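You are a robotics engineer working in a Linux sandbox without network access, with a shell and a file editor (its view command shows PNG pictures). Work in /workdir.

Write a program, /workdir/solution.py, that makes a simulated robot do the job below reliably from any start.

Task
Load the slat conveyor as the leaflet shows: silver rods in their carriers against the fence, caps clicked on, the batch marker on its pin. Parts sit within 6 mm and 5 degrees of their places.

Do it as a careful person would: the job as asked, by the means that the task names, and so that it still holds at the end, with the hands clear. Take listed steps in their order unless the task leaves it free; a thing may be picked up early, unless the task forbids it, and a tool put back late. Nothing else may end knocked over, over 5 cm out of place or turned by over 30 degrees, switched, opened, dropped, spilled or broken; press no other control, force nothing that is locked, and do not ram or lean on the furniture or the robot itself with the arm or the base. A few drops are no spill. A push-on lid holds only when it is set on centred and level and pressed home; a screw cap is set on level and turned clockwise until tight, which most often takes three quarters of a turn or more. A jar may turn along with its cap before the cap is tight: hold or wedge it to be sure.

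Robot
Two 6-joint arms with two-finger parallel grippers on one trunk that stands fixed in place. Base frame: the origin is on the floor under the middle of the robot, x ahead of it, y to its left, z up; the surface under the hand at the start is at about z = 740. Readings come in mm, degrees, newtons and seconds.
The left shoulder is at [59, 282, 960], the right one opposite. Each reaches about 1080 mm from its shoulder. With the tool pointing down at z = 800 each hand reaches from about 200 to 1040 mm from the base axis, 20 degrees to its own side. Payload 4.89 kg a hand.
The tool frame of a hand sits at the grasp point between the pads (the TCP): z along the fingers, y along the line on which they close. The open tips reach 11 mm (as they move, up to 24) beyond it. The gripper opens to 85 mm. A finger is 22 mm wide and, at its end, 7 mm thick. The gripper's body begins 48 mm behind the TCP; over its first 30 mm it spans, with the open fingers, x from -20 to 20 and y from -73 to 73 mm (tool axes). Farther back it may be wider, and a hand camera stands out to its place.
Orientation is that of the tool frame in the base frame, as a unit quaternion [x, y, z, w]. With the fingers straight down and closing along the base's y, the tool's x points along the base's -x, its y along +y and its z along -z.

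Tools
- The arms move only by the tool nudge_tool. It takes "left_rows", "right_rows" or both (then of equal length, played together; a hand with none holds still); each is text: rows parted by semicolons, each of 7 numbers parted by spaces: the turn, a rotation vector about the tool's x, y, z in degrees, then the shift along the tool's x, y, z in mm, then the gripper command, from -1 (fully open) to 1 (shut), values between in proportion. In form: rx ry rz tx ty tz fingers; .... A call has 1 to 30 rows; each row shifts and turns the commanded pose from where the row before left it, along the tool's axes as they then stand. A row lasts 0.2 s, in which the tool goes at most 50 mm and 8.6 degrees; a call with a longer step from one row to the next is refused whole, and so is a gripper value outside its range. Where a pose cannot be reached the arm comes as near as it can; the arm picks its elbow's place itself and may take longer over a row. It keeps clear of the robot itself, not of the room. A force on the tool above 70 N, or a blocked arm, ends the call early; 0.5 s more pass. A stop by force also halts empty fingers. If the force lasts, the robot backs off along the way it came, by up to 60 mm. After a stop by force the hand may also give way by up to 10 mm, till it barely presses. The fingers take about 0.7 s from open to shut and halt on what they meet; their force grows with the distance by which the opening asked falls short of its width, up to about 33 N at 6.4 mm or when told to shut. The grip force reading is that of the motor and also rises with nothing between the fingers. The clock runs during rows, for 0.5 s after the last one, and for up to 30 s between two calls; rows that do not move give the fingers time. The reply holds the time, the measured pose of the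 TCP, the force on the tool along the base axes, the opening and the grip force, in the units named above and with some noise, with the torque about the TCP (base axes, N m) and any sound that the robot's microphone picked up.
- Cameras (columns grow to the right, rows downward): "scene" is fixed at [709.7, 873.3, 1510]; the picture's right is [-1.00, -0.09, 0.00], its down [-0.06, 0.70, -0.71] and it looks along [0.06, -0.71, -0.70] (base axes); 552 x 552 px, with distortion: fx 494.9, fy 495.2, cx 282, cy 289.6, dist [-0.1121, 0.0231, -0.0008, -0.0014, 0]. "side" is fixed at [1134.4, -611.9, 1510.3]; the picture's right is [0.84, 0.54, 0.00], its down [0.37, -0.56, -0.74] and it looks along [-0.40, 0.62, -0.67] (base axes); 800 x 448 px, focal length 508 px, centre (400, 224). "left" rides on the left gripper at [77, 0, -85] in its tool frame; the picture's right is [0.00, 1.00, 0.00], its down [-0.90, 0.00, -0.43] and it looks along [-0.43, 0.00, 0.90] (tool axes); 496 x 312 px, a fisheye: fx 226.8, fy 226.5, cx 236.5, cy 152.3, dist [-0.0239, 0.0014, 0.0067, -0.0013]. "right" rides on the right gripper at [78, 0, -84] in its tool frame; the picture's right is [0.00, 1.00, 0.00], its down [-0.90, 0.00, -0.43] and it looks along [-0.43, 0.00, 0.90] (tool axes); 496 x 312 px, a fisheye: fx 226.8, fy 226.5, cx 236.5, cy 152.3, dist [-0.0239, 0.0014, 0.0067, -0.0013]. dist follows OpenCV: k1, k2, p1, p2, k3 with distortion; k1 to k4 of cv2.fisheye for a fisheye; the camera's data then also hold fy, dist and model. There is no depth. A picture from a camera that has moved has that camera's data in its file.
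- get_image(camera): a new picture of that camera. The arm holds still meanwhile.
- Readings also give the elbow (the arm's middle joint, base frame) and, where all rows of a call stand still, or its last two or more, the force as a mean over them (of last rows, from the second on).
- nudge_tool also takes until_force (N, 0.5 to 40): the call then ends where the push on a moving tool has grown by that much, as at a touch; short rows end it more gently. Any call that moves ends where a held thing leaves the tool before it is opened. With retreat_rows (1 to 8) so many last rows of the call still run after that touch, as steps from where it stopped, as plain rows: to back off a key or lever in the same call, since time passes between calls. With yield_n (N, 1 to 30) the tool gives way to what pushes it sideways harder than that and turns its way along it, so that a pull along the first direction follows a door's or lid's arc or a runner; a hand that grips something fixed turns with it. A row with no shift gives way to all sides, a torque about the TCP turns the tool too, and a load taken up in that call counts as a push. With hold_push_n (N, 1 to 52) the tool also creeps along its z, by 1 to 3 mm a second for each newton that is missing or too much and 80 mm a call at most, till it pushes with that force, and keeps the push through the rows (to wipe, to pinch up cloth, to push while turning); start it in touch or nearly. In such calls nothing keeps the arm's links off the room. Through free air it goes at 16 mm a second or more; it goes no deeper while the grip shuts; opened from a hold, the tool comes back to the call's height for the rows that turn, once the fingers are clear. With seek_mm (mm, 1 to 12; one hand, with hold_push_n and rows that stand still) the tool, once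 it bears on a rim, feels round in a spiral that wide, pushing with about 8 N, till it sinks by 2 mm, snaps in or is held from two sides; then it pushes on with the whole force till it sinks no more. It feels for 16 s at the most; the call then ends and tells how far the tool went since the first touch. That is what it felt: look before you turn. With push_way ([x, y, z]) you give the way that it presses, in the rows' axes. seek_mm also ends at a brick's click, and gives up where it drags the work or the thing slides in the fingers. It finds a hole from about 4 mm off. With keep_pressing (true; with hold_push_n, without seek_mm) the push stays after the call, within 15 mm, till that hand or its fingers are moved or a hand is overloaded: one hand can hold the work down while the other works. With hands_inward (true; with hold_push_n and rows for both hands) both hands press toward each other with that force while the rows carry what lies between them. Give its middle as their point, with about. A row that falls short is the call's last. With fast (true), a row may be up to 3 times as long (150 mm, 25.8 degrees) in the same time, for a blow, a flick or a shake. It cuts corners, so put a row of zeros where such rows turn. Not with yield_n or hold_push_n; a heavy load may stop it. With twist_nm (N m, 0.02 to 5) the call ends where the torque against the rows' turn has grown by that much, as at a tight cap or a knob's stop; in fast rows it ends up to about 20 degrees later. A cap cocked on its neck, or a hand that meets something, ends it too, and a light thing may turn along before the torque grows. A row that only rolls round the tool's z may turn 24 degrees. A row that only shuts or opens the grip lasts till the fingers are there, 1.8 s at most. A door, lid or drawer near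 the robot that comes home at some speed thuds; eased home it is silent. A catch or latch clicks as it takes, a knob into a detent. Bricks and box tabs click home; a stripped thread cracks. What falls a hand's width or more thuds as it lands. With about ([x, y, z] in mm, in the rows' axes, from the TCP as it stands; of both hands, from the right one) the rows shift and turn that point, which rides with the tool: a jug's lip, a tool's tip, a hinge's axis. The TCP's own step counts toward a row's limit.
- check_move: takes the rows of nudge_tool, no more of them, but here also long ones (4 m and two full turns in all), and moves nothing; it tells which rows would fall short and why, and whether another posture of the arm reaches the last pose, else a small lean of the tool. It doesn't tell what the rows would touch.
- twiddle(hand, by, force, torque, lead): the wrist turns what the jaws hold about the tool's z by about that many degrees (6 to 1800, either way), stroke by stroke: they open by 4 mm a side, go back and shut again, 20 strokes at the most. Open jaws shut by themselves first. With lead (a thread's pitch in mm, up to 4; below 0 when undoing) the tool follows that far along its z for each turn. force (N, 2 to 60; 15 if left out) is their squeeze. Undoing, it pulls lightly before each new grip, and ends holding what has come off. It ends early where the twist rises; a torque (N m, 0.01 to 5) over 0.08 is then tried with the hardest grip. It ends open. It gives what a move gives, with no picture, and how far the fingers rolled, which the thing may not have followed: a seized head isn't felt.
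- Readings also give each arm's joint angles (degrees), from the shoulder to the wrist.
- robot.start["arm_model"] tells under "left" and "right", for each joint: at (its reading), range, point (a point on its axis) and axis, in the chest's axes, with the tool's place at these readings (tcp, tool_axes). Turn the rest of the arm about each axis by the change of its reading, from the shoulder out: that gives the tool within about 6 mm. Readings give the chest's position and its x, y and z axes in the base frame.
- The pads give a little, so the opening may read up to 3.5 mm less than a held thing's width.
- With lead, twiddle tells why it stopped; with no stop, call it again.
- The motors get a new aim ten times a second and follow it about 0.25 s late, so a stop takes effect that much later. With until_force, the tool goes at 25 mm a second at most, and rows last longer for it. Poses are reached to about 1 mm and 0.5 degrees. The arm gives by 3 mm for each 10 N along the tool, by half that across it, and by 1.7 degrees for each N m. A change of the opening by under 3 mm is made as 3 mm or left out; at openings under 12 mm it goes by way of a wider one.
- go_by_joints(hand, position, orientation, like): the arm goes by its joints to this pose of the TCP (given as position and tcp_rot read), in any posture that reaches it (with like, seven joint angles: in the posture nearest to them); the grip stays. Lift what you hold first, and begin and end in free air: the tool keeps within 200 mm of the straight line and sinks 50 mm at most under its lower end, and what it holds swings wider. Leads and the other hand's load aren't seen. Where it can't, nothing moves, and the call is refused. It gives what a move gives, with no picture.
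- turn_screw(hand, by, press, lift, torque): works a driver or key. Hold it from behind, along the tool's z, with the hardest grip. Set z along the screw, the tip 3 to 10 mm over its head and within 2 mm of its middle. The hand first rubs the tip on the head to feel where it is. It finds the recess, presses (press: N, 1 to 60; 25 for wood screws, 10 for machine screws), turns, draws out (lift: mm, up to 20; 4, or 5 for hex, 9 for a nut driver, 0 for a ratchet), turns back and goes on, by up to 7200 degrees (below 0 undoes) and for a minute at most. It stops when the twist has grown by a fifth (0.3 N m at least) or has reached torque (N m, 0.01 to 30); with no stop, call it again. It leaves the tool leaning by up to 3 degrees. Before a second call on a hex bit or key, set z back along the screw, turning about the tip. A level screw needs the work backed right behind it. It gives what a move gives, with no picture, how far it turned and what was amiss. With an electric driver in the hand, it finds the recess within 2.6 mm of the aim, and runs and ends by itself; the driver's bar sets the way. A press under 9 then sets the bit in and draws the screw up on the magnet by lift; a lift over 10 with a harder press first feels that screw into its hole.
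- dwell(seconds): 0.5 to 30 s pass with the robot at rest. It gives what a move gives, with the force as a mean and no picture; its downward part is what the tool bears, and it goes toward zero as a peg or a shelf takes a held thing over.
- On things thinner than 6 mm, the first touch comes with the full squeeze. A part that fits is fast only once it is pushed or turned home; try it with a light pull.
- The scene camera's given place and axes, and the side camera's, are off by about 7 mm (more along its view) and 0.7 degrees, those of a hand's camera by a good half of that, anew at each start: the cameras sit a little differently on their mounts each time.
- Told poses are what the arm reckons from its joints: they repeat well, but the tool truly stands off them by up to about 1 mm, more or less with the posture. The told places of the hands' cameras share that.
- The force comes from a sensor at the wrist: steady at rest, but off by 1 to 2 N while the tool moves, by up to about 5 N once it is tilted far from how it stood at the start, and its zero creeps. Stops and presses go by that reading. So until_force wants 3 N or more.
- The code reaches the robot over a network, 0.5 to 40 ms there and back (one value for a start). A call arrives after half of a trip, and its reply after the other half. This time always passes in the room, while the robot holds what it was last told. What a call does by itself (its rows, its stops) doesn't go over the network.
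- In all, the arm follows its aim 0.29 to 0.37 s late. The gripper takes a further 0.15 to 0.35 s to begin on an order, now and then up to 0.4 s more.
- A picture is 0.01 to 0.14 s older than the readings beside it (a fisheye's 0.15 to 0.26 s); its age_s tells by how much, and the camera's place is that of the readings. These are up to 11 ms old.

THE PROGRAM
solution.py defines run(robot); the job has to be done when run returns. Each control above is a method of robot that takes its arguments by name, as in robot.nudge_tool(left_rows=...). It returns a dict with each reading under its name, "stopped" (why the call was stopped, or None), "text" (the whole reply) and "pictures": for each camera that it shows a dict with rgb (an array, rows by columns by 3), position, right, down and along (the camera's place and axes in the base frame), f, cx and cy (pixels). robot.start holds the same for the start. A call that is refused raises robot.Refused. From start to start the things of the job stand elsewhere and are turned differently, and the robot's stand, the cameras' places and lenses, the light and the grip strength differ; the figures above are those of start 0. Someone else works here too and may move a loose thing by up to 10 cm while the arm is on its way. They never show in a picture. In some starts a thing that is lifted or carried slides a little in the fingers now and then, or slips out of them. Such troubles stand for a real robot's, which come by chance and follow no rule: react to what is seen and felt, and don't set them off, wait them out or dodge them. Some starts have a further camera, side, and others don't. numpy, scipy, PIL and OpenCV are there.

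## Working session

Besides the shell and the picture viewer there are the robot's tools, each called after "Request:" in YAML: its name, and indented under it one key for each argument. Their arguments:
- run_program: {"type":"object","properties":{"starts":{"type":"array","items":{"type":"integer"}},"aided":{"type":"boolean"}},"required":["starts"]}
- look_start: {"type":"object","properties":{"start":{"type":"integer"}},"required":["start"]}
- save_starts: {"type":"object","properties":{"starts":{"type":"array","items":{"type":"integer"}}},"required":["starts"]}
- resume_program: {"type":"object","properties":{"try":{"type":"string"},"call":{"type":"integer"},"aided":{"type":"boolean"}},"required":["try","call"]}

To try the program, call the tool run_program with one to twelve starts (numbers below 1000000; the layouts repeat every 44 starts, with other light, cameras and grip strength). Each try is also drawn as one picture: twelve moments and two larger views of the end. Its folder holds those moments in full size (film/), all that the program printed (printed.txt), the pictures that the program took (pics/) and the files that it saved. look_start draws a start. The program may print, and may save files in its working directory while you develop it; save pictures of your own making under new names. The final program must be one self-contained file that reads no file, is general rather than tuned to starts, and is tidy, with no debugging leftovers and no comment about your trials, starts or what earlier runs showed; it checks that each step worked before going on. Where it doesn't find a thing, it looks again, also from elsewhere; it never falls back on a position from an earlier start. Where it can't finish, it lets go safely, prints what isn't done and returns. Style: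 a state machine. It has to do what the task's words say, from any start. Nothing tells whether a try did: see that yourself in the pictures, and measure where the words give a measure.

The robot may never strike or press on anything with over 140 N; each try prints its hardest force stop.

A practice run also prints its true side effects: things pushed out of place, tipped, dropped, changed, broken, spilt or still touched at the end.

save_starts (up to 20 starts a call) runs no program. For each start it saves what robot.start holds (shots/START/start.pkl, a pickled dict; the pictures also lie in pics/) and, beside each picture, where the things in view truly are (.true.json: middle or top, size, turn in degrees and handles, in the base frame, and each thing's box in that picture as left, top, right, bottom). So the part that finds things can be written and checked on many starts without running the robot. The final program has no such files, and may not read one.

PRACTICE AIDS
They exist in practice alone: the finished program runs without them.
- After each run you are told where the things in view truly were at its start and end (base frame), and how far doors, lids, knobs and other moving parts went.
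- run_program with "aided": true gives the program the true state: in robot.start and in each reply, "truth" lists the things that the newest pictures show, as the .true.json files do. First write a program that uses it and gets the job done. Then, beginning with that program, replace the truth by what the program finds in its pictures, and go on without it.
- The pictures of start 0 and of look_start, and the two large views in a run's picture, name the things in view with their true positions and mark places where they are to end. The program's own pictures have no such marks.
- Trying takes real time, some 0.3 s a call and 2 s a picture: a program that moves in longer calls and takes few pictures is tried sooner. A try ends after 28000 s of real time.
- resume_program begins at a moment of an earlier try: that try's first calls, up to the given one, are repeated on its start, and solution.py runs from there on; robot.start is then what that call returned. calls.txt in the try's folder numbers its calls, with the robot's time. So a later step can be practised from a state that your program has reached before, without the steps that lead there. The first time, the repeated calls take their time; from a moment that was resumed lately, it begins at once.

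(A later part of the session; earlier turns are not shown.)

```bash
cd /workdir/w; wc -l src/*; cat build.sh; cat src/s1_basics.py src/s2*.py
```

```text
  162 src/s1_basics.py
  160 src/s2_arm.py
  214 src/s3_solids.py
  228 src/s4_conveyor.py
  294 src/s5_parts.py
  225 src/s6_planning.py
  495 src/s7_job.py
 1778 total
#!/bin/bash
cd /workdir/w
if [ "$1" = final ]; then cat src/s*.py | grep -v '#DEV' > ../solution.py; else cat src/s*.py dev_log.py > ../solution.py; fi
python3 -m py_compile ../solution.py && wc -l ../solution.py; rm -rf ../__pycache__
"""Loads the slat conveyor: rods against the fence, marker on its pin, caps clicked on.

Lengths are in mm and angles in degrees. All planning is done in the conveyor's
frame: its origin is on the table midway between the wheels, X points at the
fence, Y at the pin and Z up. A tool pose is [X, Y, Z, yaw, pitch]. With yaw and
pitch 0 the fingers point down and close along Y; pitch swings them toward +X.
"""
import copy
import functools
import itertools
from dataclasses import dataclass, field, replace
from enum import Enum, auto

import cv2
import numpy as np
from scipy.ndimage import gaussian_filter1d
from scipy.optimize import least_squares
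from scipy.spatial.transform import Rotation

X, Y, Z = np.eye(3)

# The conveyor, and the load that the leaflet shows from the pin's end on.
TABLE_HEIGHT = 740.0
TABLE_AREA = np.array([[-315.0, -660.0], [420.0, 660.0]])
BELT_TOP, SLAT_PITCH = 75.2, 29.0
CARRIER_PLATES, CARRIER_HALF_WIDTH, NOTCH_BOTTOM = ((-45.8, -38.4), (32.5, 39.8)), 23.9, 91.3
WHEEL_FACES, WHEEL_Y, WHEEL_Z, WHEEL_RADIUS = (52.9, 61.3), 232.3, 40.7, 36.4
FENCE = np.array([[58.3, -225.0, 88.7], [63.4, 199.6, 125.0]])
LABEL = np.array([[-61.6, -100.2, 31.3], [-61.6, 100.2, 57.6]])
PIN, PIN_LENGTH = np.array([0.0, 203.0, BELT_TOP]), 24.0
SLOT_SIZES = (25, 20, 32, 20, 25, 32, 20)
SLOT_Y = (5 - 2 * np.arange(7)) * SLAT_PITCH
CAP_COLOURS = {20: "red", 25: "blue", 32: "yellow"}
ROD_LENGTH, NECK_LENGTH, NECK_STEP = 180.0, 17.0, 1.8
CAP_LENGTH, CAP_ENGAGED = 18.0, 15.5
MARKER_LENGTH, MARKER_SIZE = 62.0, 28
LEAFLET_WIDTH, LEAFLET_LENGTH, LEAFLET_LEAN = 420.0, 300.0, 30.0

FULL_OPENING = 85.0


def unit(v):
    v = np.asarray(v, float)
    return v / (np.linalg.norm(v, axis=-1, keepdims=True) + 1e-12)


def wrap(angle):
    return (angle + 180.0) % 360.0 - 180.0


def heading(v):
    return np.degrees(np.arctan2(v[1], v[0]))


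def level(angle):
    return np.array([np.cos(np.radians(angle)), np.sin(np.radians(angle)), 0.0])


def turn(vector):
    return cv2.Rodrigues(np.radians(np.asarray(vector, float)))[0]


def turn_between(first, second):
    """The rotation vector, in the first axes, that takes them to the second."""
    return np.degrees(Rotation.from_matrix(first.T @ second).as_rotvec())


def grid(*ranges):
    return np.stack(np.meshgrid(*ranges, indexing="ij"), -1).reshape(-1, len(ranges)).astype(float)


def tool_axes(pose):
    """The tool's x, y and z as columns, for one pose or a stack of them."""
    yaw, pitch = np.moveaxis(np.radians(np.asarray(pose, float)[..., 3:]), -1, 0)
    cy, sy, cp, sp = np.cos(yaw), np.sin(yaw), np.cos(pitch), np.sin(pitch)
    rows = ([-cp * cy, -sy, sp * cy], [-cp * sy, cy, sp * sy], [-sp, 0 * sp, -cp])
    return np.stack([np.stack(row, -1) for row in rows], -2)


def shifted(pose, shift):
    return pose + np.r_[shift, 0.0, 0.0]


def between(first, last, step, turn_step=8.3):
    """The poses after the first on the way to the last, in steps no longer than given."""
    change = last - first
    count = max(np.linalg.norm(change[:3]) / step, np.linalg.norm(change[3:]) / turn_step)
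    count = max(1, int(np.ceil(count)))
    return first + np.arange(1, count + 1)[:, None] / count * change


class Frame:
    """The conveyor's place in the robot's base frame: x, y, z and yaw."""

    def __init__(self, place):
        self.place = np.array(place, float)
        self.origin, self.axes = self.place[:3], turn(Z * self.place[3])

    def to_base(self, position, axes):
        return position @ self.axes.T + self.origin, self.axes @ axes

    def from_base(self, position, axes):
        return (position - self.origin) @ self.axes, self.axes.T @ axes


class Camera:
    """A picture with the place and the lens that it was taken with."""

    def __init__(self, picture):
        self.rgb = np.ascontiguousarray(picture["rgb"])
        self.position = np.array(picture["position"], float)
        u, _, vt = np.linalg.svd(np.array([picture[k] for k in ("right", "down", "along")], float).T)
        self.axes = u @ vt
        self.focal = np.array([picture["f"], picture.get("fy", picture["f"])], float)
        self.centre = np.array([picture["cx"], picture["cy"]], float)
        self.dist = np.array(picture.get("dist", np.zeros(5)), float)
        self.fisheye = picture.get("model") == "fisheye"
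        self.usable = np.ones(self.rgb.shape[:2], np.float32)
        self.channels = {}

    def placed(self, position, axes):
        other = copy.copy(self)
        other.position, other.axes = position, axes
        return other

    def nudged(self, twist):
        return self.placed(self.position + self.axes @ twist[:3], self.axes @ turn(twist[3:]))

    def within(self, frame):
        return self.placed(*frame.from_base(self.position, self.axes))

    def _stretch(self, square):
        terms = self.dist[:4] if self.fisheye else self.dist[[0, 1, 4]]
        return np.polyval(np.r_[terms[::-1], 1.0], np.minimum(square, 1.7))

    def project(self, points):
        local = (points - self.position) @ self.axes
        off = np.hypot(local[..., 0], local[..., 1]) + 1e-9
        radius = np.arctan2(off, local[..., 2]) if self.fisheye else off / np.maximum(local[..., 2], 1.0)
        scale = radius * self._stretch(radius ** 2) / off
        return local[..., :2] * scale[..., None] * self.focal + self.centre

    def rays(self, pixels):
        plane = (np.asarray(pixels, float) - self.centre) / self.focal
        seen = np.linalg.norm(plane, axis=-1, keepdims=True) + 1e-9
        radius = seen
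        for _ in range(8):
            radius = seen / self._stretch(radius ** 2)
        angle = radius if self.fisheye else np.arctan(radius)
        return np.concatenate([plane / seen * np.sin(angle), np.cos(angle)], -1) @ self.axes.T

    def on_level(self, pixels, height):
        rays = self.rays(pixels)
        return self.position + rays * (height - self.position[2]) / np.minimum(rays[..., 2:], -1e-3)


def sample(image, pixels):
    """The image's values at pixels of any array shape; zero outside."""
    flat = np.asarray(pixels, np.float32).reshape(-1, 2)
    padded = np.resize(flat, (len(flat) // 1024 + 1, 1024, 2)) if len(flat) else np.zeros((1, 1, 2), np.float32)
    values = cv2.remap(image, padded, None, cv2.INTER_LINEAR)
    return values.reshape(-1, *image.shape[2:])[:len(flat)].reshape(pixels.shape[:-1] + image.shape[2:])


# ---------------------------------------------------------------- the arms

class Trouble(Exception):
    """A step did not work out, so the scene has to be looked at again."""


class Reach:
    """Closed-form kinematics of one arm, enough to tell which poses it can take."""

    def __init__(self, start, name):
        model = start["arm_model"][name]
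        chest = np.array(start["chest axes"], float).T
        points = np.array(model["point"], float) @ chest.T + start["chest position"]
        tcp = chest @ model["tcp"] + start["chest position"]
        across, tool = unit(chest @ model["axis"][1]), unit(chest @ model["axis"][6])
        self.base = points[0]
        self.length = sum(np.linalg.norm(np.cross(points[a] - points[b], across)) for a, b in ((3, 1), (4, 3)))
        self.offset = (points[6] - points[0]) @ across
        self.wrist = np.linalg.norm(np.cross(points[6] - points[5], tool))
        self.hand = abs((points[5] - tcp) @ tool)
        self.roll_limit = model["range"][6][1]

    def solve(self, frame, poses):
        """Spare reach, spare roll and the centres of the wrist's housings for each pose."""
        poses = np.atleast_2d(poses)
        position, axes = frame.to_base(poses[:, :3], tool_axes(poses))
        closing, pointing = axes[..., 1], axes[..., 2]
        wrist = position - self.hand * pointing
        out = wrist - self.base
        span = np.maximum(np.hypot(out[:, 0], out[:, 1]), abs(self.offset) + 1)
        bearing = np.arctan2(out[:, 1], out[:, 0]) - np.arcsin(self.offset / span)
        across = np.stack([-np.sin(bearing), np.cos(bearing), 0 * bearing], -1)
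        link = unit(np.cross(pointing, across))
        knuckle = wrist - self.wrist * link
        forearm = knuckle - self.offset * across
        stretch = np.linalg.norm(forearm - self.base, axis=1)
        roll = np.degrees(np.arctan2(-(link * closing).sum(1), (np.cross(link, pointing) * closing).sum(1)))
        rough = poses[:, 3] + frame.place[3] - np.degrees(bearing)
        roll = rough + wrap(roll - rough)
        spare = np.minimum(self.length - stretch, stretch - 250.0)
        spare = np.where(np.abs((pointing * across).sum(1)) < 0.93, spare, -1.0)
        housings = (np.stack([wrist, knuckle, forearm], 1) - frame.origin) @ frame.axes
        return spare, self.roll_limit - np.abs(roll), housings

    def allows(self, frame, poses):
        spare, roll, _ = self.solve(frame, poses)
        return bool(spare.min() > 10.0 and roll.min() > 4.0)


class Arm:
    """Moves one hand through poses in the conveyor's frame and takes its pictures."""

    def __init__(self, robot, name, frame):
        self.robot, self.name, self.frame = robot, name, frame
        self.side = 1.0 if name == "left" else -1.0
        self.reach = Reach(robot.start, name)
        self.reading = robot.start
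        self.opening = FULL_OPENING
        self.mount = np.zeros(6)
        self.sounds = []
        self.pose = np.zeros(5)
        self._adopt_reading()

    @property
    def width(self):
        return self.reading[self.name + "_width"]

    @property
    def force(self):
        return np.array(self.reading[self.name + "_force"], float) @ self.frame.axes

    def measured(self):
        position = np.array(self.reading[self.name + "_position"], float)
        return self.frame.from_base(position, Rotation.from_quat(self.reading[self.name + "_tcp_rot"]).as_matrix())

    def reaches(self, poses):
        return self.reach.allows(self.frame, poses)

    def rebase(self, frame):
        self.aim = frame.from_base(*self.frame.to_base(*self.aim))
        self.frame = frame
        self._name_pose()

    def _adopt_reading(self):
        self.aim = self.measured()
        self._name_pose()

    def _name_pose(self):
        position, axes = self.aim
        yaw = self.pose[3] + wrap(heading(axes[:, 1]) - 90.0 - self.pose[3])
        self.pose = np.r_[position, yaw, np.degrees(np.arctan2(axes[:, 2] @ level(yaw), -axes[2, 2]))]

    def _send(self, rows, **options):
        fingers = 1.0 - 2.0 * self.opening / FULL_OPENING
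        text = "; ".join(" ".join(f"{value:.4f}" for value in (*row, fingers)) for row in rows)
        try:
            self.reading = self.robot.nudge_tool(**{self.name + "_rows": text}, **options)
        except self.robot.Refused as refusal:
            self._adopt_reading()
            raise Trouble(f"a move was refused ({refusal})") from None
        if self.reading.get("heard"):
            self.sounds.append(str(self.reading["heard"]))
        return self.reading["stopped"]

    def follow(self, poses, rest=0, **options):
        """Plays one row for each pose. Returns why it was stopped, or None."""
        poses = np.vstack([self.pose, poses] + [poses[-1]] * rest)
        for first in range(0, len(poses) - 1, 30):
            part, rows = poses[first:first + 31], []
            for pose in part[1:]:
                (position, axes), self.aim = self.aim, (pose[:3], tool_axes(pose))
                rows.append(np.r_[turn_between(axes, self.aim[1]), (pose[:3] - position) @ axes])
            stopped = self._send(rows, **options)
            position, axes = self.measured()
            self.pose = part[-1]
            if stopped:
                line = np.vstack([part[:1]] + [between(a, b, 0.1, 0.2) for a, b in zip(part, part[1:])])
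                apart = np.linalg.norm(line[:, :3] - position, axis=1)
                self.pose = line[np.argmin(apart + 100 * np.linalg.norm(tool_axes(line) - axes, axis=(1, 2)))]
                self.aim = (self.pose[:3], tool_axes(self.pose))
            astray = np.linalg.norm(position - self.aim[0]), np.linalg.norm(turn_between(axes, self.aim[1]))
            if astray[0] > 4.0 + np.linalg.norm(self.force) / 2.5 or astray[1] > 2.5:
                self._adopt_reading()
                stopped = stopped or "the arm fell short"
            if stopped:
                return stopped
        return None

    def move(self, pose, step=25.0, **options):
        return self.follow(between(self.pose, pose, step), **options)

    def shift(self, shift, step=25.0, **options):
        return self.move(shifted(self.pose, shift), step, **options)

    def trim(self, pose, tolerance=0.4):
        """Corrects the aim until the measured pose is the given one."""
        for _ in range(4):
            position, axes = self.measured()
            twist = turn_between(axes, tool_axes(pose))
            if np.linalg.norm(pose[:3] - position) < tolerance and np.linalg.norm(twist) < 0.6:
                break
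            twist *= np.linalg.norm(twist) > 0.35
            self._send([np.r_[twist, (pose[:3] - position) @ axes], np.zeros(6)])
        self.pose, self.aim = pose, (pose[:3], tool_axes(pose))

    def seek(self, way, force):
        """Presses along the way, feeling round for the hole that the held thing belongs in."""
        self._send([np.zeros(6)] * 3, hold_push_n=force, seek_mm=4.0, push_way=list(way @ self.aim[1]))
        self._adopt_reading()

    def grip(self, opening):
        self.opening = opening
        self._send([np.zeros(6)])
        return self.width

    def picture(self):
        """A picture at the place that the robot tells for its camera, in the base frame."""
        return Camera(self.robot.get_image(camera=self.name)["pictures"][self.name])
```

```bash
cd /workdir/w; cat src/s3*.py src/s4*.py
```

```text
# ---------------------------------------------------------------- solids

@dataclass(eq=False)
class Part:
    """A rod, a cap or the marker. Its axis points the way it is pushed home, as far as the evidence goes."""
    kind: str
    size: int
    centre: np.ndarray
    axis: np.ndarray
    evidence: float = 0.0

    @property
    def name(self):
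        return {"rod": f"{self.size} mm rod", "cap": f"{CAP_COLOURS.get(self.size)} cap", "marker": "marker"}[self.kind]

    @property
    def colour(self):
        return {"rod": "silver", "cap": CAP_COLOURS.get(self.size), "marker": "green"}[self.kind]

    @property
    def radius(self):
        return self.size / 2 + (self.kind == "cap")

    @property
    def half(self):
        return {"rod": ROD_LENGTH, "cap": CAP_LENGTH, "marker": MARKER_LENGTH}[self.kind] / 2

    @property
    def profile(self):
        """The outline as (station along the axis, radius), from the back to the front."""
        h, r = self.half, self.radius
        middle = {"rod": [(-h, r - NECK_STEP), (NECK_LENGTH - h, r - NECK_STEP), (NECK_LENGTH - h, r)],
                  "cap": [(-h, r)], "marker": [(-h, 6.0), (22.0 - h, r)]}[self.kind]
        return np.array([(-h, 0.0), *middle, (h, r), (h, 0.0)])

    @property
    def upright(self):
        return abs(self.axis[2]) > 0.9

    @property
    def drop(self):
        """How far the lowest point lies under the centre."""
        return self.half * abs(self.axis[2]) + self.radius * np.linalg.norm(self.axis[:2])

    def like(self, other):
        return (self.kind, self.size) == (other.kind, other.size)

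    def radial(self, angles):
        first = unit(np.cross(self.axis, X if self.upright else Z))
        return np.cos(angles)[..., None] * first + np.sin(angles)[..., None] * np.cross(self.axis, first)

    def skin(self):
        """Points spread over the surface."""
        stations = np.linspace(-self.half, self.half, int(self.half / 5) + 2)
        ring = self.radius * self.radial(np.arange(10) * np.pi / 5)
        return (self.centre + stations[:, None, None] * self.axis + ring).reshape(-1, 3)

    def distance(self, points):
        offset = points - self.centre
        along = offset @ self.axis
        aside = np.sqrt(np.maximum((offset ** 2).sum(-1) - along ** 2, 0.0))
        return extrusion(aside - self.radius, np.abs(along) - self.half)

    def carried(self, position, axes):
        """The part, given in a tool's axes, as it stands when the tool stands so."""
        return replace(self, centre=position + axes @ self.centre, axis=axes @ self.axis)

    def relative(self, position, axes):
        return replace(self, centre=(self.centre - position) @ axes, axis=self.axis @ axes)


def homes():
    """Where every part belongs."""
    rods = [Part("rod", size, np.array([FENCE[0, 0] - ROD_LENGTH / 2, y, NOTCH_BOTTOM + size / 2]), X)
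            for size, y in zip(SLOT_SIZES, SLOT_Y)]
    caps = [Part("cap", rod.size, rod.centre - X * (rod.half + CAP_LENGTH / 2 - CAP_ENGAGED), X) for rod in rods]
    return rods + [Part("marker", MARKER_SIZE, PIN + Z * MARKER_LENGTH / 2, -Z)] + caps


def extrusion(*gaps):
    """Signed distance to the common part of slabs or sections that cross at right angles."""
    return np.sqrt(sum(np.maximum(gap, 0.0) ** 2 for gap in gaps)) + np.minimum(np.maximum.reduce(gaps), 0.0)


def block(points, low, high):
    return extrusion(*(np.maximum(low[i] - points[..., i], points[..., i] - high[i]) for i in range(3)))


def crosses(start, ends):
    """Whether segments meet a convex solid, given how far their start and ends lie outside each of its faces."""
    share = start / np.where(start == ends, 1e-9, start - ends)
    enter, leave = np.where(start > ends, share, 0.0).max(-1), np.where(start <= ends, share, 1.0).min(-1)
    return (enter <= leave) & (np.minimum(start, ends) <= 0).all(-1)


def over_conveyor(eye, points):
    """Whether the lines of sight to the points pass through the conveyor's bounding box."""
    low, high = np.array([-70.0, -272.0, -5.0]), np.array([66.0, 272.0, 125.0])
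    return crosses(*(np.concatenate([low - spot, spot - high], -1) for spot in (eye, points)))


BELT, CHASSIS, CARRIER, WHEEL, RAIL, OTHER, NOTHING = range(7)


def conveyor_distances(points):
    """Signed distances to the belt, chassis, carriers, wheels, fence and the small fittings."""
    x, y, z = np.moveaxis(points, -1, 0)
    past_wheel = np.abs(y) - WHEEL_Y
    belt = extrusion(np.abs(x) - 51.0, np.hypot(np.maximum(past_wheel, 0.0), z - WHEEL_Z) - (BELT_TOP - WHEEL_Z))
    chassis = block(points, (-60.0, -WHEEL_Y + 20, 12.0), (60.0, WHEEL_Y - 20, 66.0))
    slot = np.clip(np.rint((SLOT_Y[0] - y) / (2 * SLAT_PITCH)), 0, len(SLOT_Y) - 1).astype(int)
    aside, notch = y - SLOT_Y[slot], np.array(SLOT_SIZES)[slot] / 2 + 1.0
    plates = np.minimum(*(np.maximum(low - x, x - high) for low, high in CARRIER_PLATES))
    above = z - NOTCH_BOTTOM - notch
    section = np.maximum(extrusion(np.abs(aside) - CARRIER_HALF_WIDTH, np.maximum(above - 4.0, 70.0 - z)),
                         notch - np.hypot(aside, np.minimum(above, 0.0)))
    round_wheel = np.hypot(past_wheel, z - WHEEL_Z)
    wheels = extrusion(np.maximum(WHEEL_FACES[0] - np.abs(x), np.abs(x) - WHEEL_FACES[1]), round_wheel - WHEEL_RADIUS)
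    fittings = np.minimum.reduce([
        extrusion(np.abs(x) - 69.0, round_wheel - 7.0),
        extrusion(np.abs(x) - 83.0, np.abs(np.abs(y) - 165.0) - 15.0, z - 7.0),
        extrusion(np.hypot(x - PIN[0], y - PIN[1]) - 5.0, np.abs(z - BELT_TOP) - PIN_LENGTH),
        block(points, (62.0, -272.0, 0.0), (118.0, -118.0, 75.0))])
    return np.stack([belt, chassis, extrusion(plates, section), wheels, block(points, *FENCE), fittings])


def material_seen(eye, targets, parts):
    """What the lines of sight through the targets meet first, and how far before the target."""
    ray = unit(targets - eye)
    span = np.linalg.norm(targets - eye, axis=1)
    depth = np.maximum(span - 220.0, 0.0)
    material = np.full(len(targets), NOTHING)
    going = np.arange(len(targets))
    for _ in range(70):
        points = eye + depth[going, None] * ray[going]
        gaps = conveyor_distances(points)
        gaps[OTHER] = np.minimum.reduce([gaps[OTHER]] + [part.distance(points) for part in parts])
        gap = gaps.min(0)
        material[going[gap < 0.15]] = gaps.argmin(0)[gap < 0.15]
        depth[going] += np.maximum(gap, 0.5) * (gap >= 0.15)
        going = going[(gap >= 0.15) & (depth[going] < span[going] + 90.0)]
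    return material, span - depth


def hand_blocks(opening):
    """The hand as boxes (low, high) in the tool's axes, the fingers first."""
    w, tip = opening / 2, finger_tip(opening)
    finger = [((-11, w, tip - 37.5), (11, w + 7.5, tip)),
              ((-11, w + 2, tip - 40), (11, w + 13, tip - 15)),
              ((-14, w + 2, tip - 58), (14, w + 26, tip - 38)),
              ((-19, 0.6 * w, -55), (19, w + 32, tip - 50)),
              ((-20, 20, -85), (20, max(66, w + 31), -55))]
    mirrored = [((low[0], -high[1], low[2]), (high[0], -low[1], high[2])) for low, high in finger]
    body = [((-22, -42, -85), (22, 42, -48)), ((-38, -38, -200), (38, 38, -85)), ((-54, -14, -122), (-30, 14, -82)),
            ((38, -14, -125), (66, 14, -100)), ((60, -22, -117), (98, 22, -80))]
    return np.array(finger + mirrored + body, float)


def finger_tip(opening):
    """How far the finger tips reach beyond the TCP."""
    return 57.15 * np.cos(np.arcsin(opening / 114.3 - 0.1)) - 32.4


@functools.lru_cache
def hand_skin(opening):
    """Points spread over the hand, closest together at the finger tips."""
    points = []
    for low, high in hand_blocks(opening):
        step = 7.5 if high[2] > -10 else 16.0
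        cloud = grid(*(np.linspace(a, b, int(np.ceil((b - a) / step)) + 1) for a, b in zip(low, high)))
        points.append(cloud[((cloud == low) | (cloud == high)).any(1)])
    return np.vstack(points)


@dataclass
class World:
    """Everything that the hand must keep clear of. The leaflet is the middle of its foot and its heading."""
    leaflet: np.ndarray
    parts: list = field(default_factory=list)

    def without(self, part):
        return World(self.leaflet, [other for other in self.parts if other is not part])

    def plus(self, *parts):
        return World(self.leaflet, [*self.parts, *parts])

    def leaflet_gaps(self, points):
        """How far points lie before the leaflet's face, above it and to either side of it."""
        offset, lean = points - np.r_[self.leaflet[:2], 0.0], np.radians(LEAFLET_LEAN)
        across = offset @ level(self.leaflet[2] + 90)
        return np.array([offset @ (Z * np.sin(lean) - level(self.leaflet[2]) * np.cos(lean)),
                         points[..., 2] - LEAFLET_LENGTH * np.cos(lean),
                         across - LEAFLET_WIDTH / 2, -across - LEAFLET_WIDTH / 2])

    def behind_leaflet(self, eye, points):
        return crosses(self.leaflet_gaps(eye) - 25.0, self.leaflet_gaps(points).T - 25.0)

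    def distance(self, points):
        """Distance to the nearest thing other than the table; the leaflet counts with a margin."""
        low, high = points.min(0) - 130.0, points.max(0) + 130.0
        near = [part for part in self.parts if (part.centre > low).all() and (part.centre < high).all()]
        return np.minimum.reduce([extrusion(*self.leaflet_gaps(points)) - 20.0, *conveyor_distances(points),
                                  *(part.distance(points) for part in near)])

    def clearance(self, poses, skin):
        """The least gap between the scene and a skin that rides with the tool through the poses."""
        poses = np.atleast_2d(poses)
        points = (poses[:, None, :3] + skin @ np.swapaxes(tool_axes(poses), 1, 2)).reshape(-1, 3)
        if points[:, 2].min() < 1.0:
            return points[:, 2].min() - 1.0
        points = points[(points[:, 2] < 200.0) | (points[:, 0] > 100.0)]
        return min(60.0, self.distance(points).min()) if len(points) else 60.0


# ---------------------------------------------------------------- seeing the conveyor

CHANNELS = {"light": (1 / 3, 1 / 3, 1 / 3), "dark": (-1 / 3, -1 / 3, -1 / 3), "orange": (1, -1, 0),
            "red": (1, -0.7, -0.3), "yellow": (0.5, 0.5, -1), "blue": (-0.8, -0.2, 1), "green": (-0.7, 1, -0.3)}
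HUES = {"orange": (6, 17), "yellow": (20, 36), "green": (58, 82), "blue": (98, 122), "red": (168, 186)}


def channel(camera, name):
    """The picture as one number a pixel, high where it has the named look."""
    if name not in camera.channels:
        camera.channels[name] = camera.rgb.astype(np.float32) @ np.array(CHANNELS[name], np.float32)
    return camera.channels[name]


def colour_mask(camera, name):
    hue, saturation, value = cv2.split(cv2.cvtColor(camera.rgb, cv2.COLOR_RGB2HSV))
    low, high = HUES[name]
    return (((hue.astype(int) - low) % 180 <= high - low) & (saturation > 95) & (value > 45)).astype(np.float32)


def hide_hand(camera, position, axes, opening, margin):
    """Marks the pixels that show the hand itself, or lie outside the lens, as of no use."""
    usable = np.zeros(camera.rgb.shape[:2], np.uint8)
    cv2.circle(usable, tuple(np.rint(camera.centre).astype(int)), int(1.04 * camera.focal[0]), 1, -1)
    for low, high in np.r_[hand_blocks(opening)[:10], [[(-20, -42, -85), (18, 42, -64)]]]:
        corners = grid(*np.stack([low - margin, (low + high) / 2, high + margin], 1))
        pixels = camera.project(position + corners @ axes.T)
        cv2.fillConvexPoly(usable, cv2.convexHull(np.rint(pixels).astype(np.int32)), 0)
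    usable[:2], usable[-2:], usable[:, :2], usable[:, -2:] = 0, 0, 0, 0
    camera.usable = usable.astype(np.float32)


def pixel_grid(camera):
    return np.stack(np.meshgrid(np.arange(camera.rgb.shape[1]), np.arange(camera.rgb.shape[0])), -1).astype(float)


def best_place(cameras, patterns, ranges, steps):
    """The place (x, y, yaw) on a grid at which weighted points best match their masks."""
    def pick(places):
        cos, sin = np.cos(np.radians(places[:, 2:])), np.sin(np.radians(places[:, 2:]))
        total = np.zeros(len(places))
        for points, weights, masks in patterns:
            spots = np.stack([places[:, :1] + cos * points[:, 0] - sin * points[:, 1],
                              places[:, 1:2] + sin * points[:, 0] + cos * points[:, 1],
                              0 * cos + points[:, 2]], -1)
            total += sum(sample(mask, camera.project(spots)) @ weights for camera, mask in zip(cameras, masks))
        return places[total.argmax()], total.max()

    place, score = pick(grid(*(np.arange(low, high, step) for (low, high), step in zip(ranges, steps))))
    for width in (2.0, 1.0, 0.5):
        place, score = pick(place + width * grid(*(np.linspace(-step, step, 11) for step in steps)))
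    return place, score


def find_conveyor(cameras):
    """A first guess of the conveyor's frame from its orange wheels and yellow fence, or None."""
    angle = np.radians(np.arange(-90, 91, 45))
    wheels = np.array([(58 * i, WHEEL_Y * j + 30 * np.sin(a), WHEEL_Z + 33 * np.cos(a))
                       for i in (-1, 1) for j in (-1, 1) for a in angle])
    fence = np.linspace((60, FENCE[0, 1] + 5, 112), (60, FENCE[1, 1] - 5, 112), 12)
    patterns = [(points + Z * TABLE_HEIGHT, np.full(len(points), 1 / len(points)),
                 [cv2.GaussianBlur(colour_mask(camera, name), (0, 0), 2.5) for camera in cameras])
                for points, name in ((wheels, "orange"), (fence, "yellow"))]
    place, score = best_place(cameras, patterns, ((650, 1200), (-320, 320), (-30, 31)), (15, 20, 3))
    return Frame([place[0], place[1], TABLE_HEIGHT, place[2]]) if score > 0.6 else None


def find_leaflet(cameras):
    """The middle of the leaflet's foot, and the heading in which it leans."""
    slope = np.array([np.sin(np.radians(LEAFLET_LEAN)), 0.0, np.cos(np.radians(LEAFLET_LEAN))])
    half, points, weights = LEAFLET_WIDTH / 2, [], []
    for inset, weight in ((6.0, 1.0), (24.0, 1.0), (-6.0, -1.0), (-24.0, -1.0)):
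        rim = [(side * (half - inset), up) for side in (-1, 1) for up in np.linspace(20, LEAFLET_LENGTH - 20, 7)]
        rim += [(across, up) for across in np.linspace(20 - half, half - 20, 8) for up in (inset, LEAFLET_LENGTH - inset)]
        points += [Y * across + slope * up for across, up in rim]
        weights += [weight] * len(rim)
    masks = []
    for camera in cameras:
        paper = cv2.morphologyEx(camera.rgb.min(2), cv2.MORPH_CLOSE, np.ones((15, 15), np.uint8)).astype(np.float32)
        paper = np.clip(paper / np.percentile(paper, 96) * 8 - 5.6, -1, 1) * camera.usable
        paper[over_conveyor(camera.position, camera.position + 2000 * camera.rays(pixel_grid(camera)))] = 0.0
        masks.append(cv2.GaussianBlur(paper, (0, 0), 2.0))
    patterns = [(np.array(points), np.array(weights), masks)]
    return best_place(cameras, patterns, ((90, 330), (-260, 261), (-40, 41)), (12, 16, 5))[0]


def conveyor_edges():
    """Points on the conveyor's sharp edges, their tangents and what each one outlines."""
    points, tangents, kinds = [], [], []

    def line(kind, first, last, count):
        first, last = np.array(first, float), np.array(last, float)
        points.extend(first + (np.arange(count)[:, None] + 0.5) / count * (last - first))
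        tangents.extend([unit(last - first)] * count)
        kinds.extend([kind] * count)

    def arc(kind, centre, radius, degrees):
        for angle in np.radians(degrees):
            points.append(np.array(centre) + radius * np.array([0.0, np.sin(angle), np.cos(angle)]))
            tangents.append(np.array([0.0, np.cos(angle), -np.sin(angle)]))
            kinds.append(kind)

    for y in np.arange(-7, 8) * SLAT_PITCH:
        line(BELT, (-30, y, BELT_TOP), (28, y, BELT_TOP), 5)
    for (size, y), x in itertools.product(zip(SLOT_SIZES, SLOT_Y), np.ravel(CARRIER_PLATES)):
        line(CARRIER, (x, y - 20, BELT_TOP), (x, y + 20, BELT_TOP), 4)
        for side in (y - CARRIER_HALF_WIDTH, y + CARRIER_HALF_WIDTH):
            line(CARRIER, (x, side, BELT_TOP + 3), (x, side, BELT_TOP + 26), 3)
        arc(CARRIER, (x, y, NOTCH_BOTTOM + size / 2 + 1), size / 2 + 1, np.linspace(110, 250, 7))
    for x, i, j in itertools.product(WHEEL_FACES, (-1, 1), (-1, 1)):
        arc(WHEEL, (i * x, j * WHEEL_Y, WHEEL_Z), WHEEL_RADIUS, np.arange(0, 360, 10))
    (x0, y0, z0), (x1, y1, z1) = FENCE
    for x, z in itertools.product((x0, x1), (z0, z1)):
        line(RAIL, (x, y0, z), (x, y1, z), 36)
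    for x, y in itertools.product((x0, x1), (y0, y1)):
        line(RAIL, (x, y, z0), (x, y, z1), 6)
    (x, y0, z0), (_, y1, z1) = LABEL
    for first, last, count in (((x, y0, z0), (x, y1, z0), 20), ((x, y0, z1), (x, y1, z1), 20),
                               ((x, y0, z0), (x, y0, z1), 4), ((x, y1, z0), (x, y1, z1), 4)):
        line(CHASSIS, first, last, count)
    return np.array(points), np.array(tangents), np.array(kinds)


EDGES = conveyor_edges()
EDGE_CHANNELS = {BELT: "light", CHASSIS: "light", CARRIER: "dark", WHEEL: "orange", RAIL: "yellow"}


def visible_edges(camera, parts):
    """The edge points that this camera can see: place, tangent, way to the inside, and kind."""
    keep = sample(camera.usable, camera.project(EDGES[0])) > 0.99
    points, tangents, kinds = (values[keep] for values in EDGES)
    sight = unit(points - camera.position)
    across = unit(np.cross(tangents, sight))
    material, early = material_seen(camera.position, np.vstack([points + 1.6 * across, points - 1.6 * across]), parts)
    material, early = material.reshape(2, -1), early.reshape(2, -1)
    own = (material == kinds) & (np.abs(early) < 9.0)
    outline = (own[0] != own[1]) & (material[0] != material[1]) & (early.max(0) < 9.0)
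    inward = across * np.where(own[0], 1.0, -1.0)[:, None]
    label = kinds == CHASSIS
    inward[label] = across[label] * np.sign(((LABEL.mean(0) - points[label]) * across[label]).sum(1))[:, None]
    keep = np.where(label | (kinds == BELT), own.all(0), outline) & ~(label & (sight[:, 0] < 0.35))
    return points[keep], tangents[keep], inward[keep], kinds[keep]


def edge_normals(camera, points, tangents, inward):
    pixels = camera.project(points)
    run = unit(camera.project(points + tangents) - pixels)
    normals = np.stack([-run[:, 1], run[:, 0]], 1)
    return pixels, normals * np.sign(((camera.project(points + inward) - pixels) * normals).sum(1))[:, None]


def locate_edges(camera, image, pixels, normals, window, line=False, least=6.0):
    """Looks along the normals for the steepest rise, or for a dark line. Returns pixels and which were found."""
    steps = np.arange(-window - 3, window + 3.01, 0.25)
    track = pixels[:, None] + steps[:, None] * normals[:, None]
    profile = sample(image, track)
    response = gaussian_filter1d(profile, 3, axis=1, order=1 + line, truncate=5.0) * (16 if line else 4)
    response = response[:, 12:-12] * (sample(camera.usable, track[:, 12:-12]) > 0.5)
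    best = response.argmax(1)
    found = (best > 0) & (best < response.shape[1] - 1) & (response.max(1) > least)
    best = np.clip(best, 1, response.shape[1] - 2)
    before, peak, after = (response[np.arange(len(best)), best + i] for i in (-1, 0, 1))
    offset = steps[12:-12][best] + 0.125 * (before - after) / np.minimum(before - 2 * peak + after, -1e-6)
    return pixels + offset[:, None] * normals, found & (before != 0) & (after != 0)


def match_edges(camera, edges, window):
    """Pairs edge points with where the picture shows them. Wide searches use the coloured edges only."""
    points, tangents, inward, kinds = edges
    pixels, normals = edge_normals(camera, points, tangents, inward)
    found = np.zeros(len(points), bool)
    for kind, name in EDGE_CHANNELS.items():
        these = kinds == kind
        if these.any() and (window <= 4 or kind in (WHEEL, RAIL)):
            pixels[these], found[these] = locate_edges(camera, channel(camera, name), pixels[these], normals[these],
                                                       window, line=kind == BELT)
    return points[found], pixels[found], normals[found]


def misfit(camera, points, pixels, normals):
    return ((camera.project(points) - pixels) * normals).sum(1)


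def soften(errors, scale):
    """Errors in units of their spread, with outliers weighing little."""
    return np.sign(errors) * np.sqrt(np.log1p((errors / scale) ** 2)) * min(scale / 0.6, 1.0)


def calibrate(frame, shots):
    """Fits the conveyor's frame and the mounts of the hand cameras to (hand index, camera) pairs."""
    count = len(shots)
    spread = np.r_[30, 30, 4, 3, np.tile([5, 5, 5, 0.5, 0.5, 0.5], 2), np.tile([0.4] * 3 + [0.05] * 3, count)]

    def unpack(values):
        values = values * spread
        place, twists = Frame(frame.place + values[:4]), values[4:].reshape(-1, 6)
        cameras = [camera.nudged(twists[hand] + twists[2 + i]).within(place) for i, (hand, camera) in enumerate(shots)]
        return place, twists[:2], cameras

    def errors(values):
        fits = [misfit(camera, *match) for camera, match in zip(unpack(values)[2], matches)]
        return np.r_[soften(np.concatenate(fits), window / 4), values]

    values = np.zeros(len(spread))
    for window in (16, 8, 4, 2.5, 1.5):
        cameras = unpack(values)[2]
        if window in (16, 4):
            edges = [visible_edges(camera, []) for camera in cameras]
        matches = [match_edges(camera, seen, window) for camera, seen in zip(cameras, edges)]
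        values = least_squares(errors, values, max_nfev=6).x
    place, mounts, cameras = unpack(values)
    close = sum((np.abs(misfit(camera, *match)) < 0.6).sum() for camera, match in zip(cameras, matches))
    return place, mounts, cameras, close / max(1, sum(len(seen[0]) for seen in edges))


def register(camera, parts):
    """Corrects a hand camera's place by the conveyor's edges in its picture."""
    spread = np.array([1.0, 1.0, 1.0, 0.1, 0.1, 0.1])
    edges, values = visible_edges(camera, parts), np.zeros(6)
    if len(edges[0]) < 30:
        return camera
    for window in (3.0, 1.5):
        match = match_edges(camera.nudged(values * spread), edges, window)
        values = least_squares(lambda v: np.r_[soften(misfit(camera.nudged(v * spread), *match), window / 4), v],
                               values, max_nfev=8).x
    return camera.nudged(values * spread)
```

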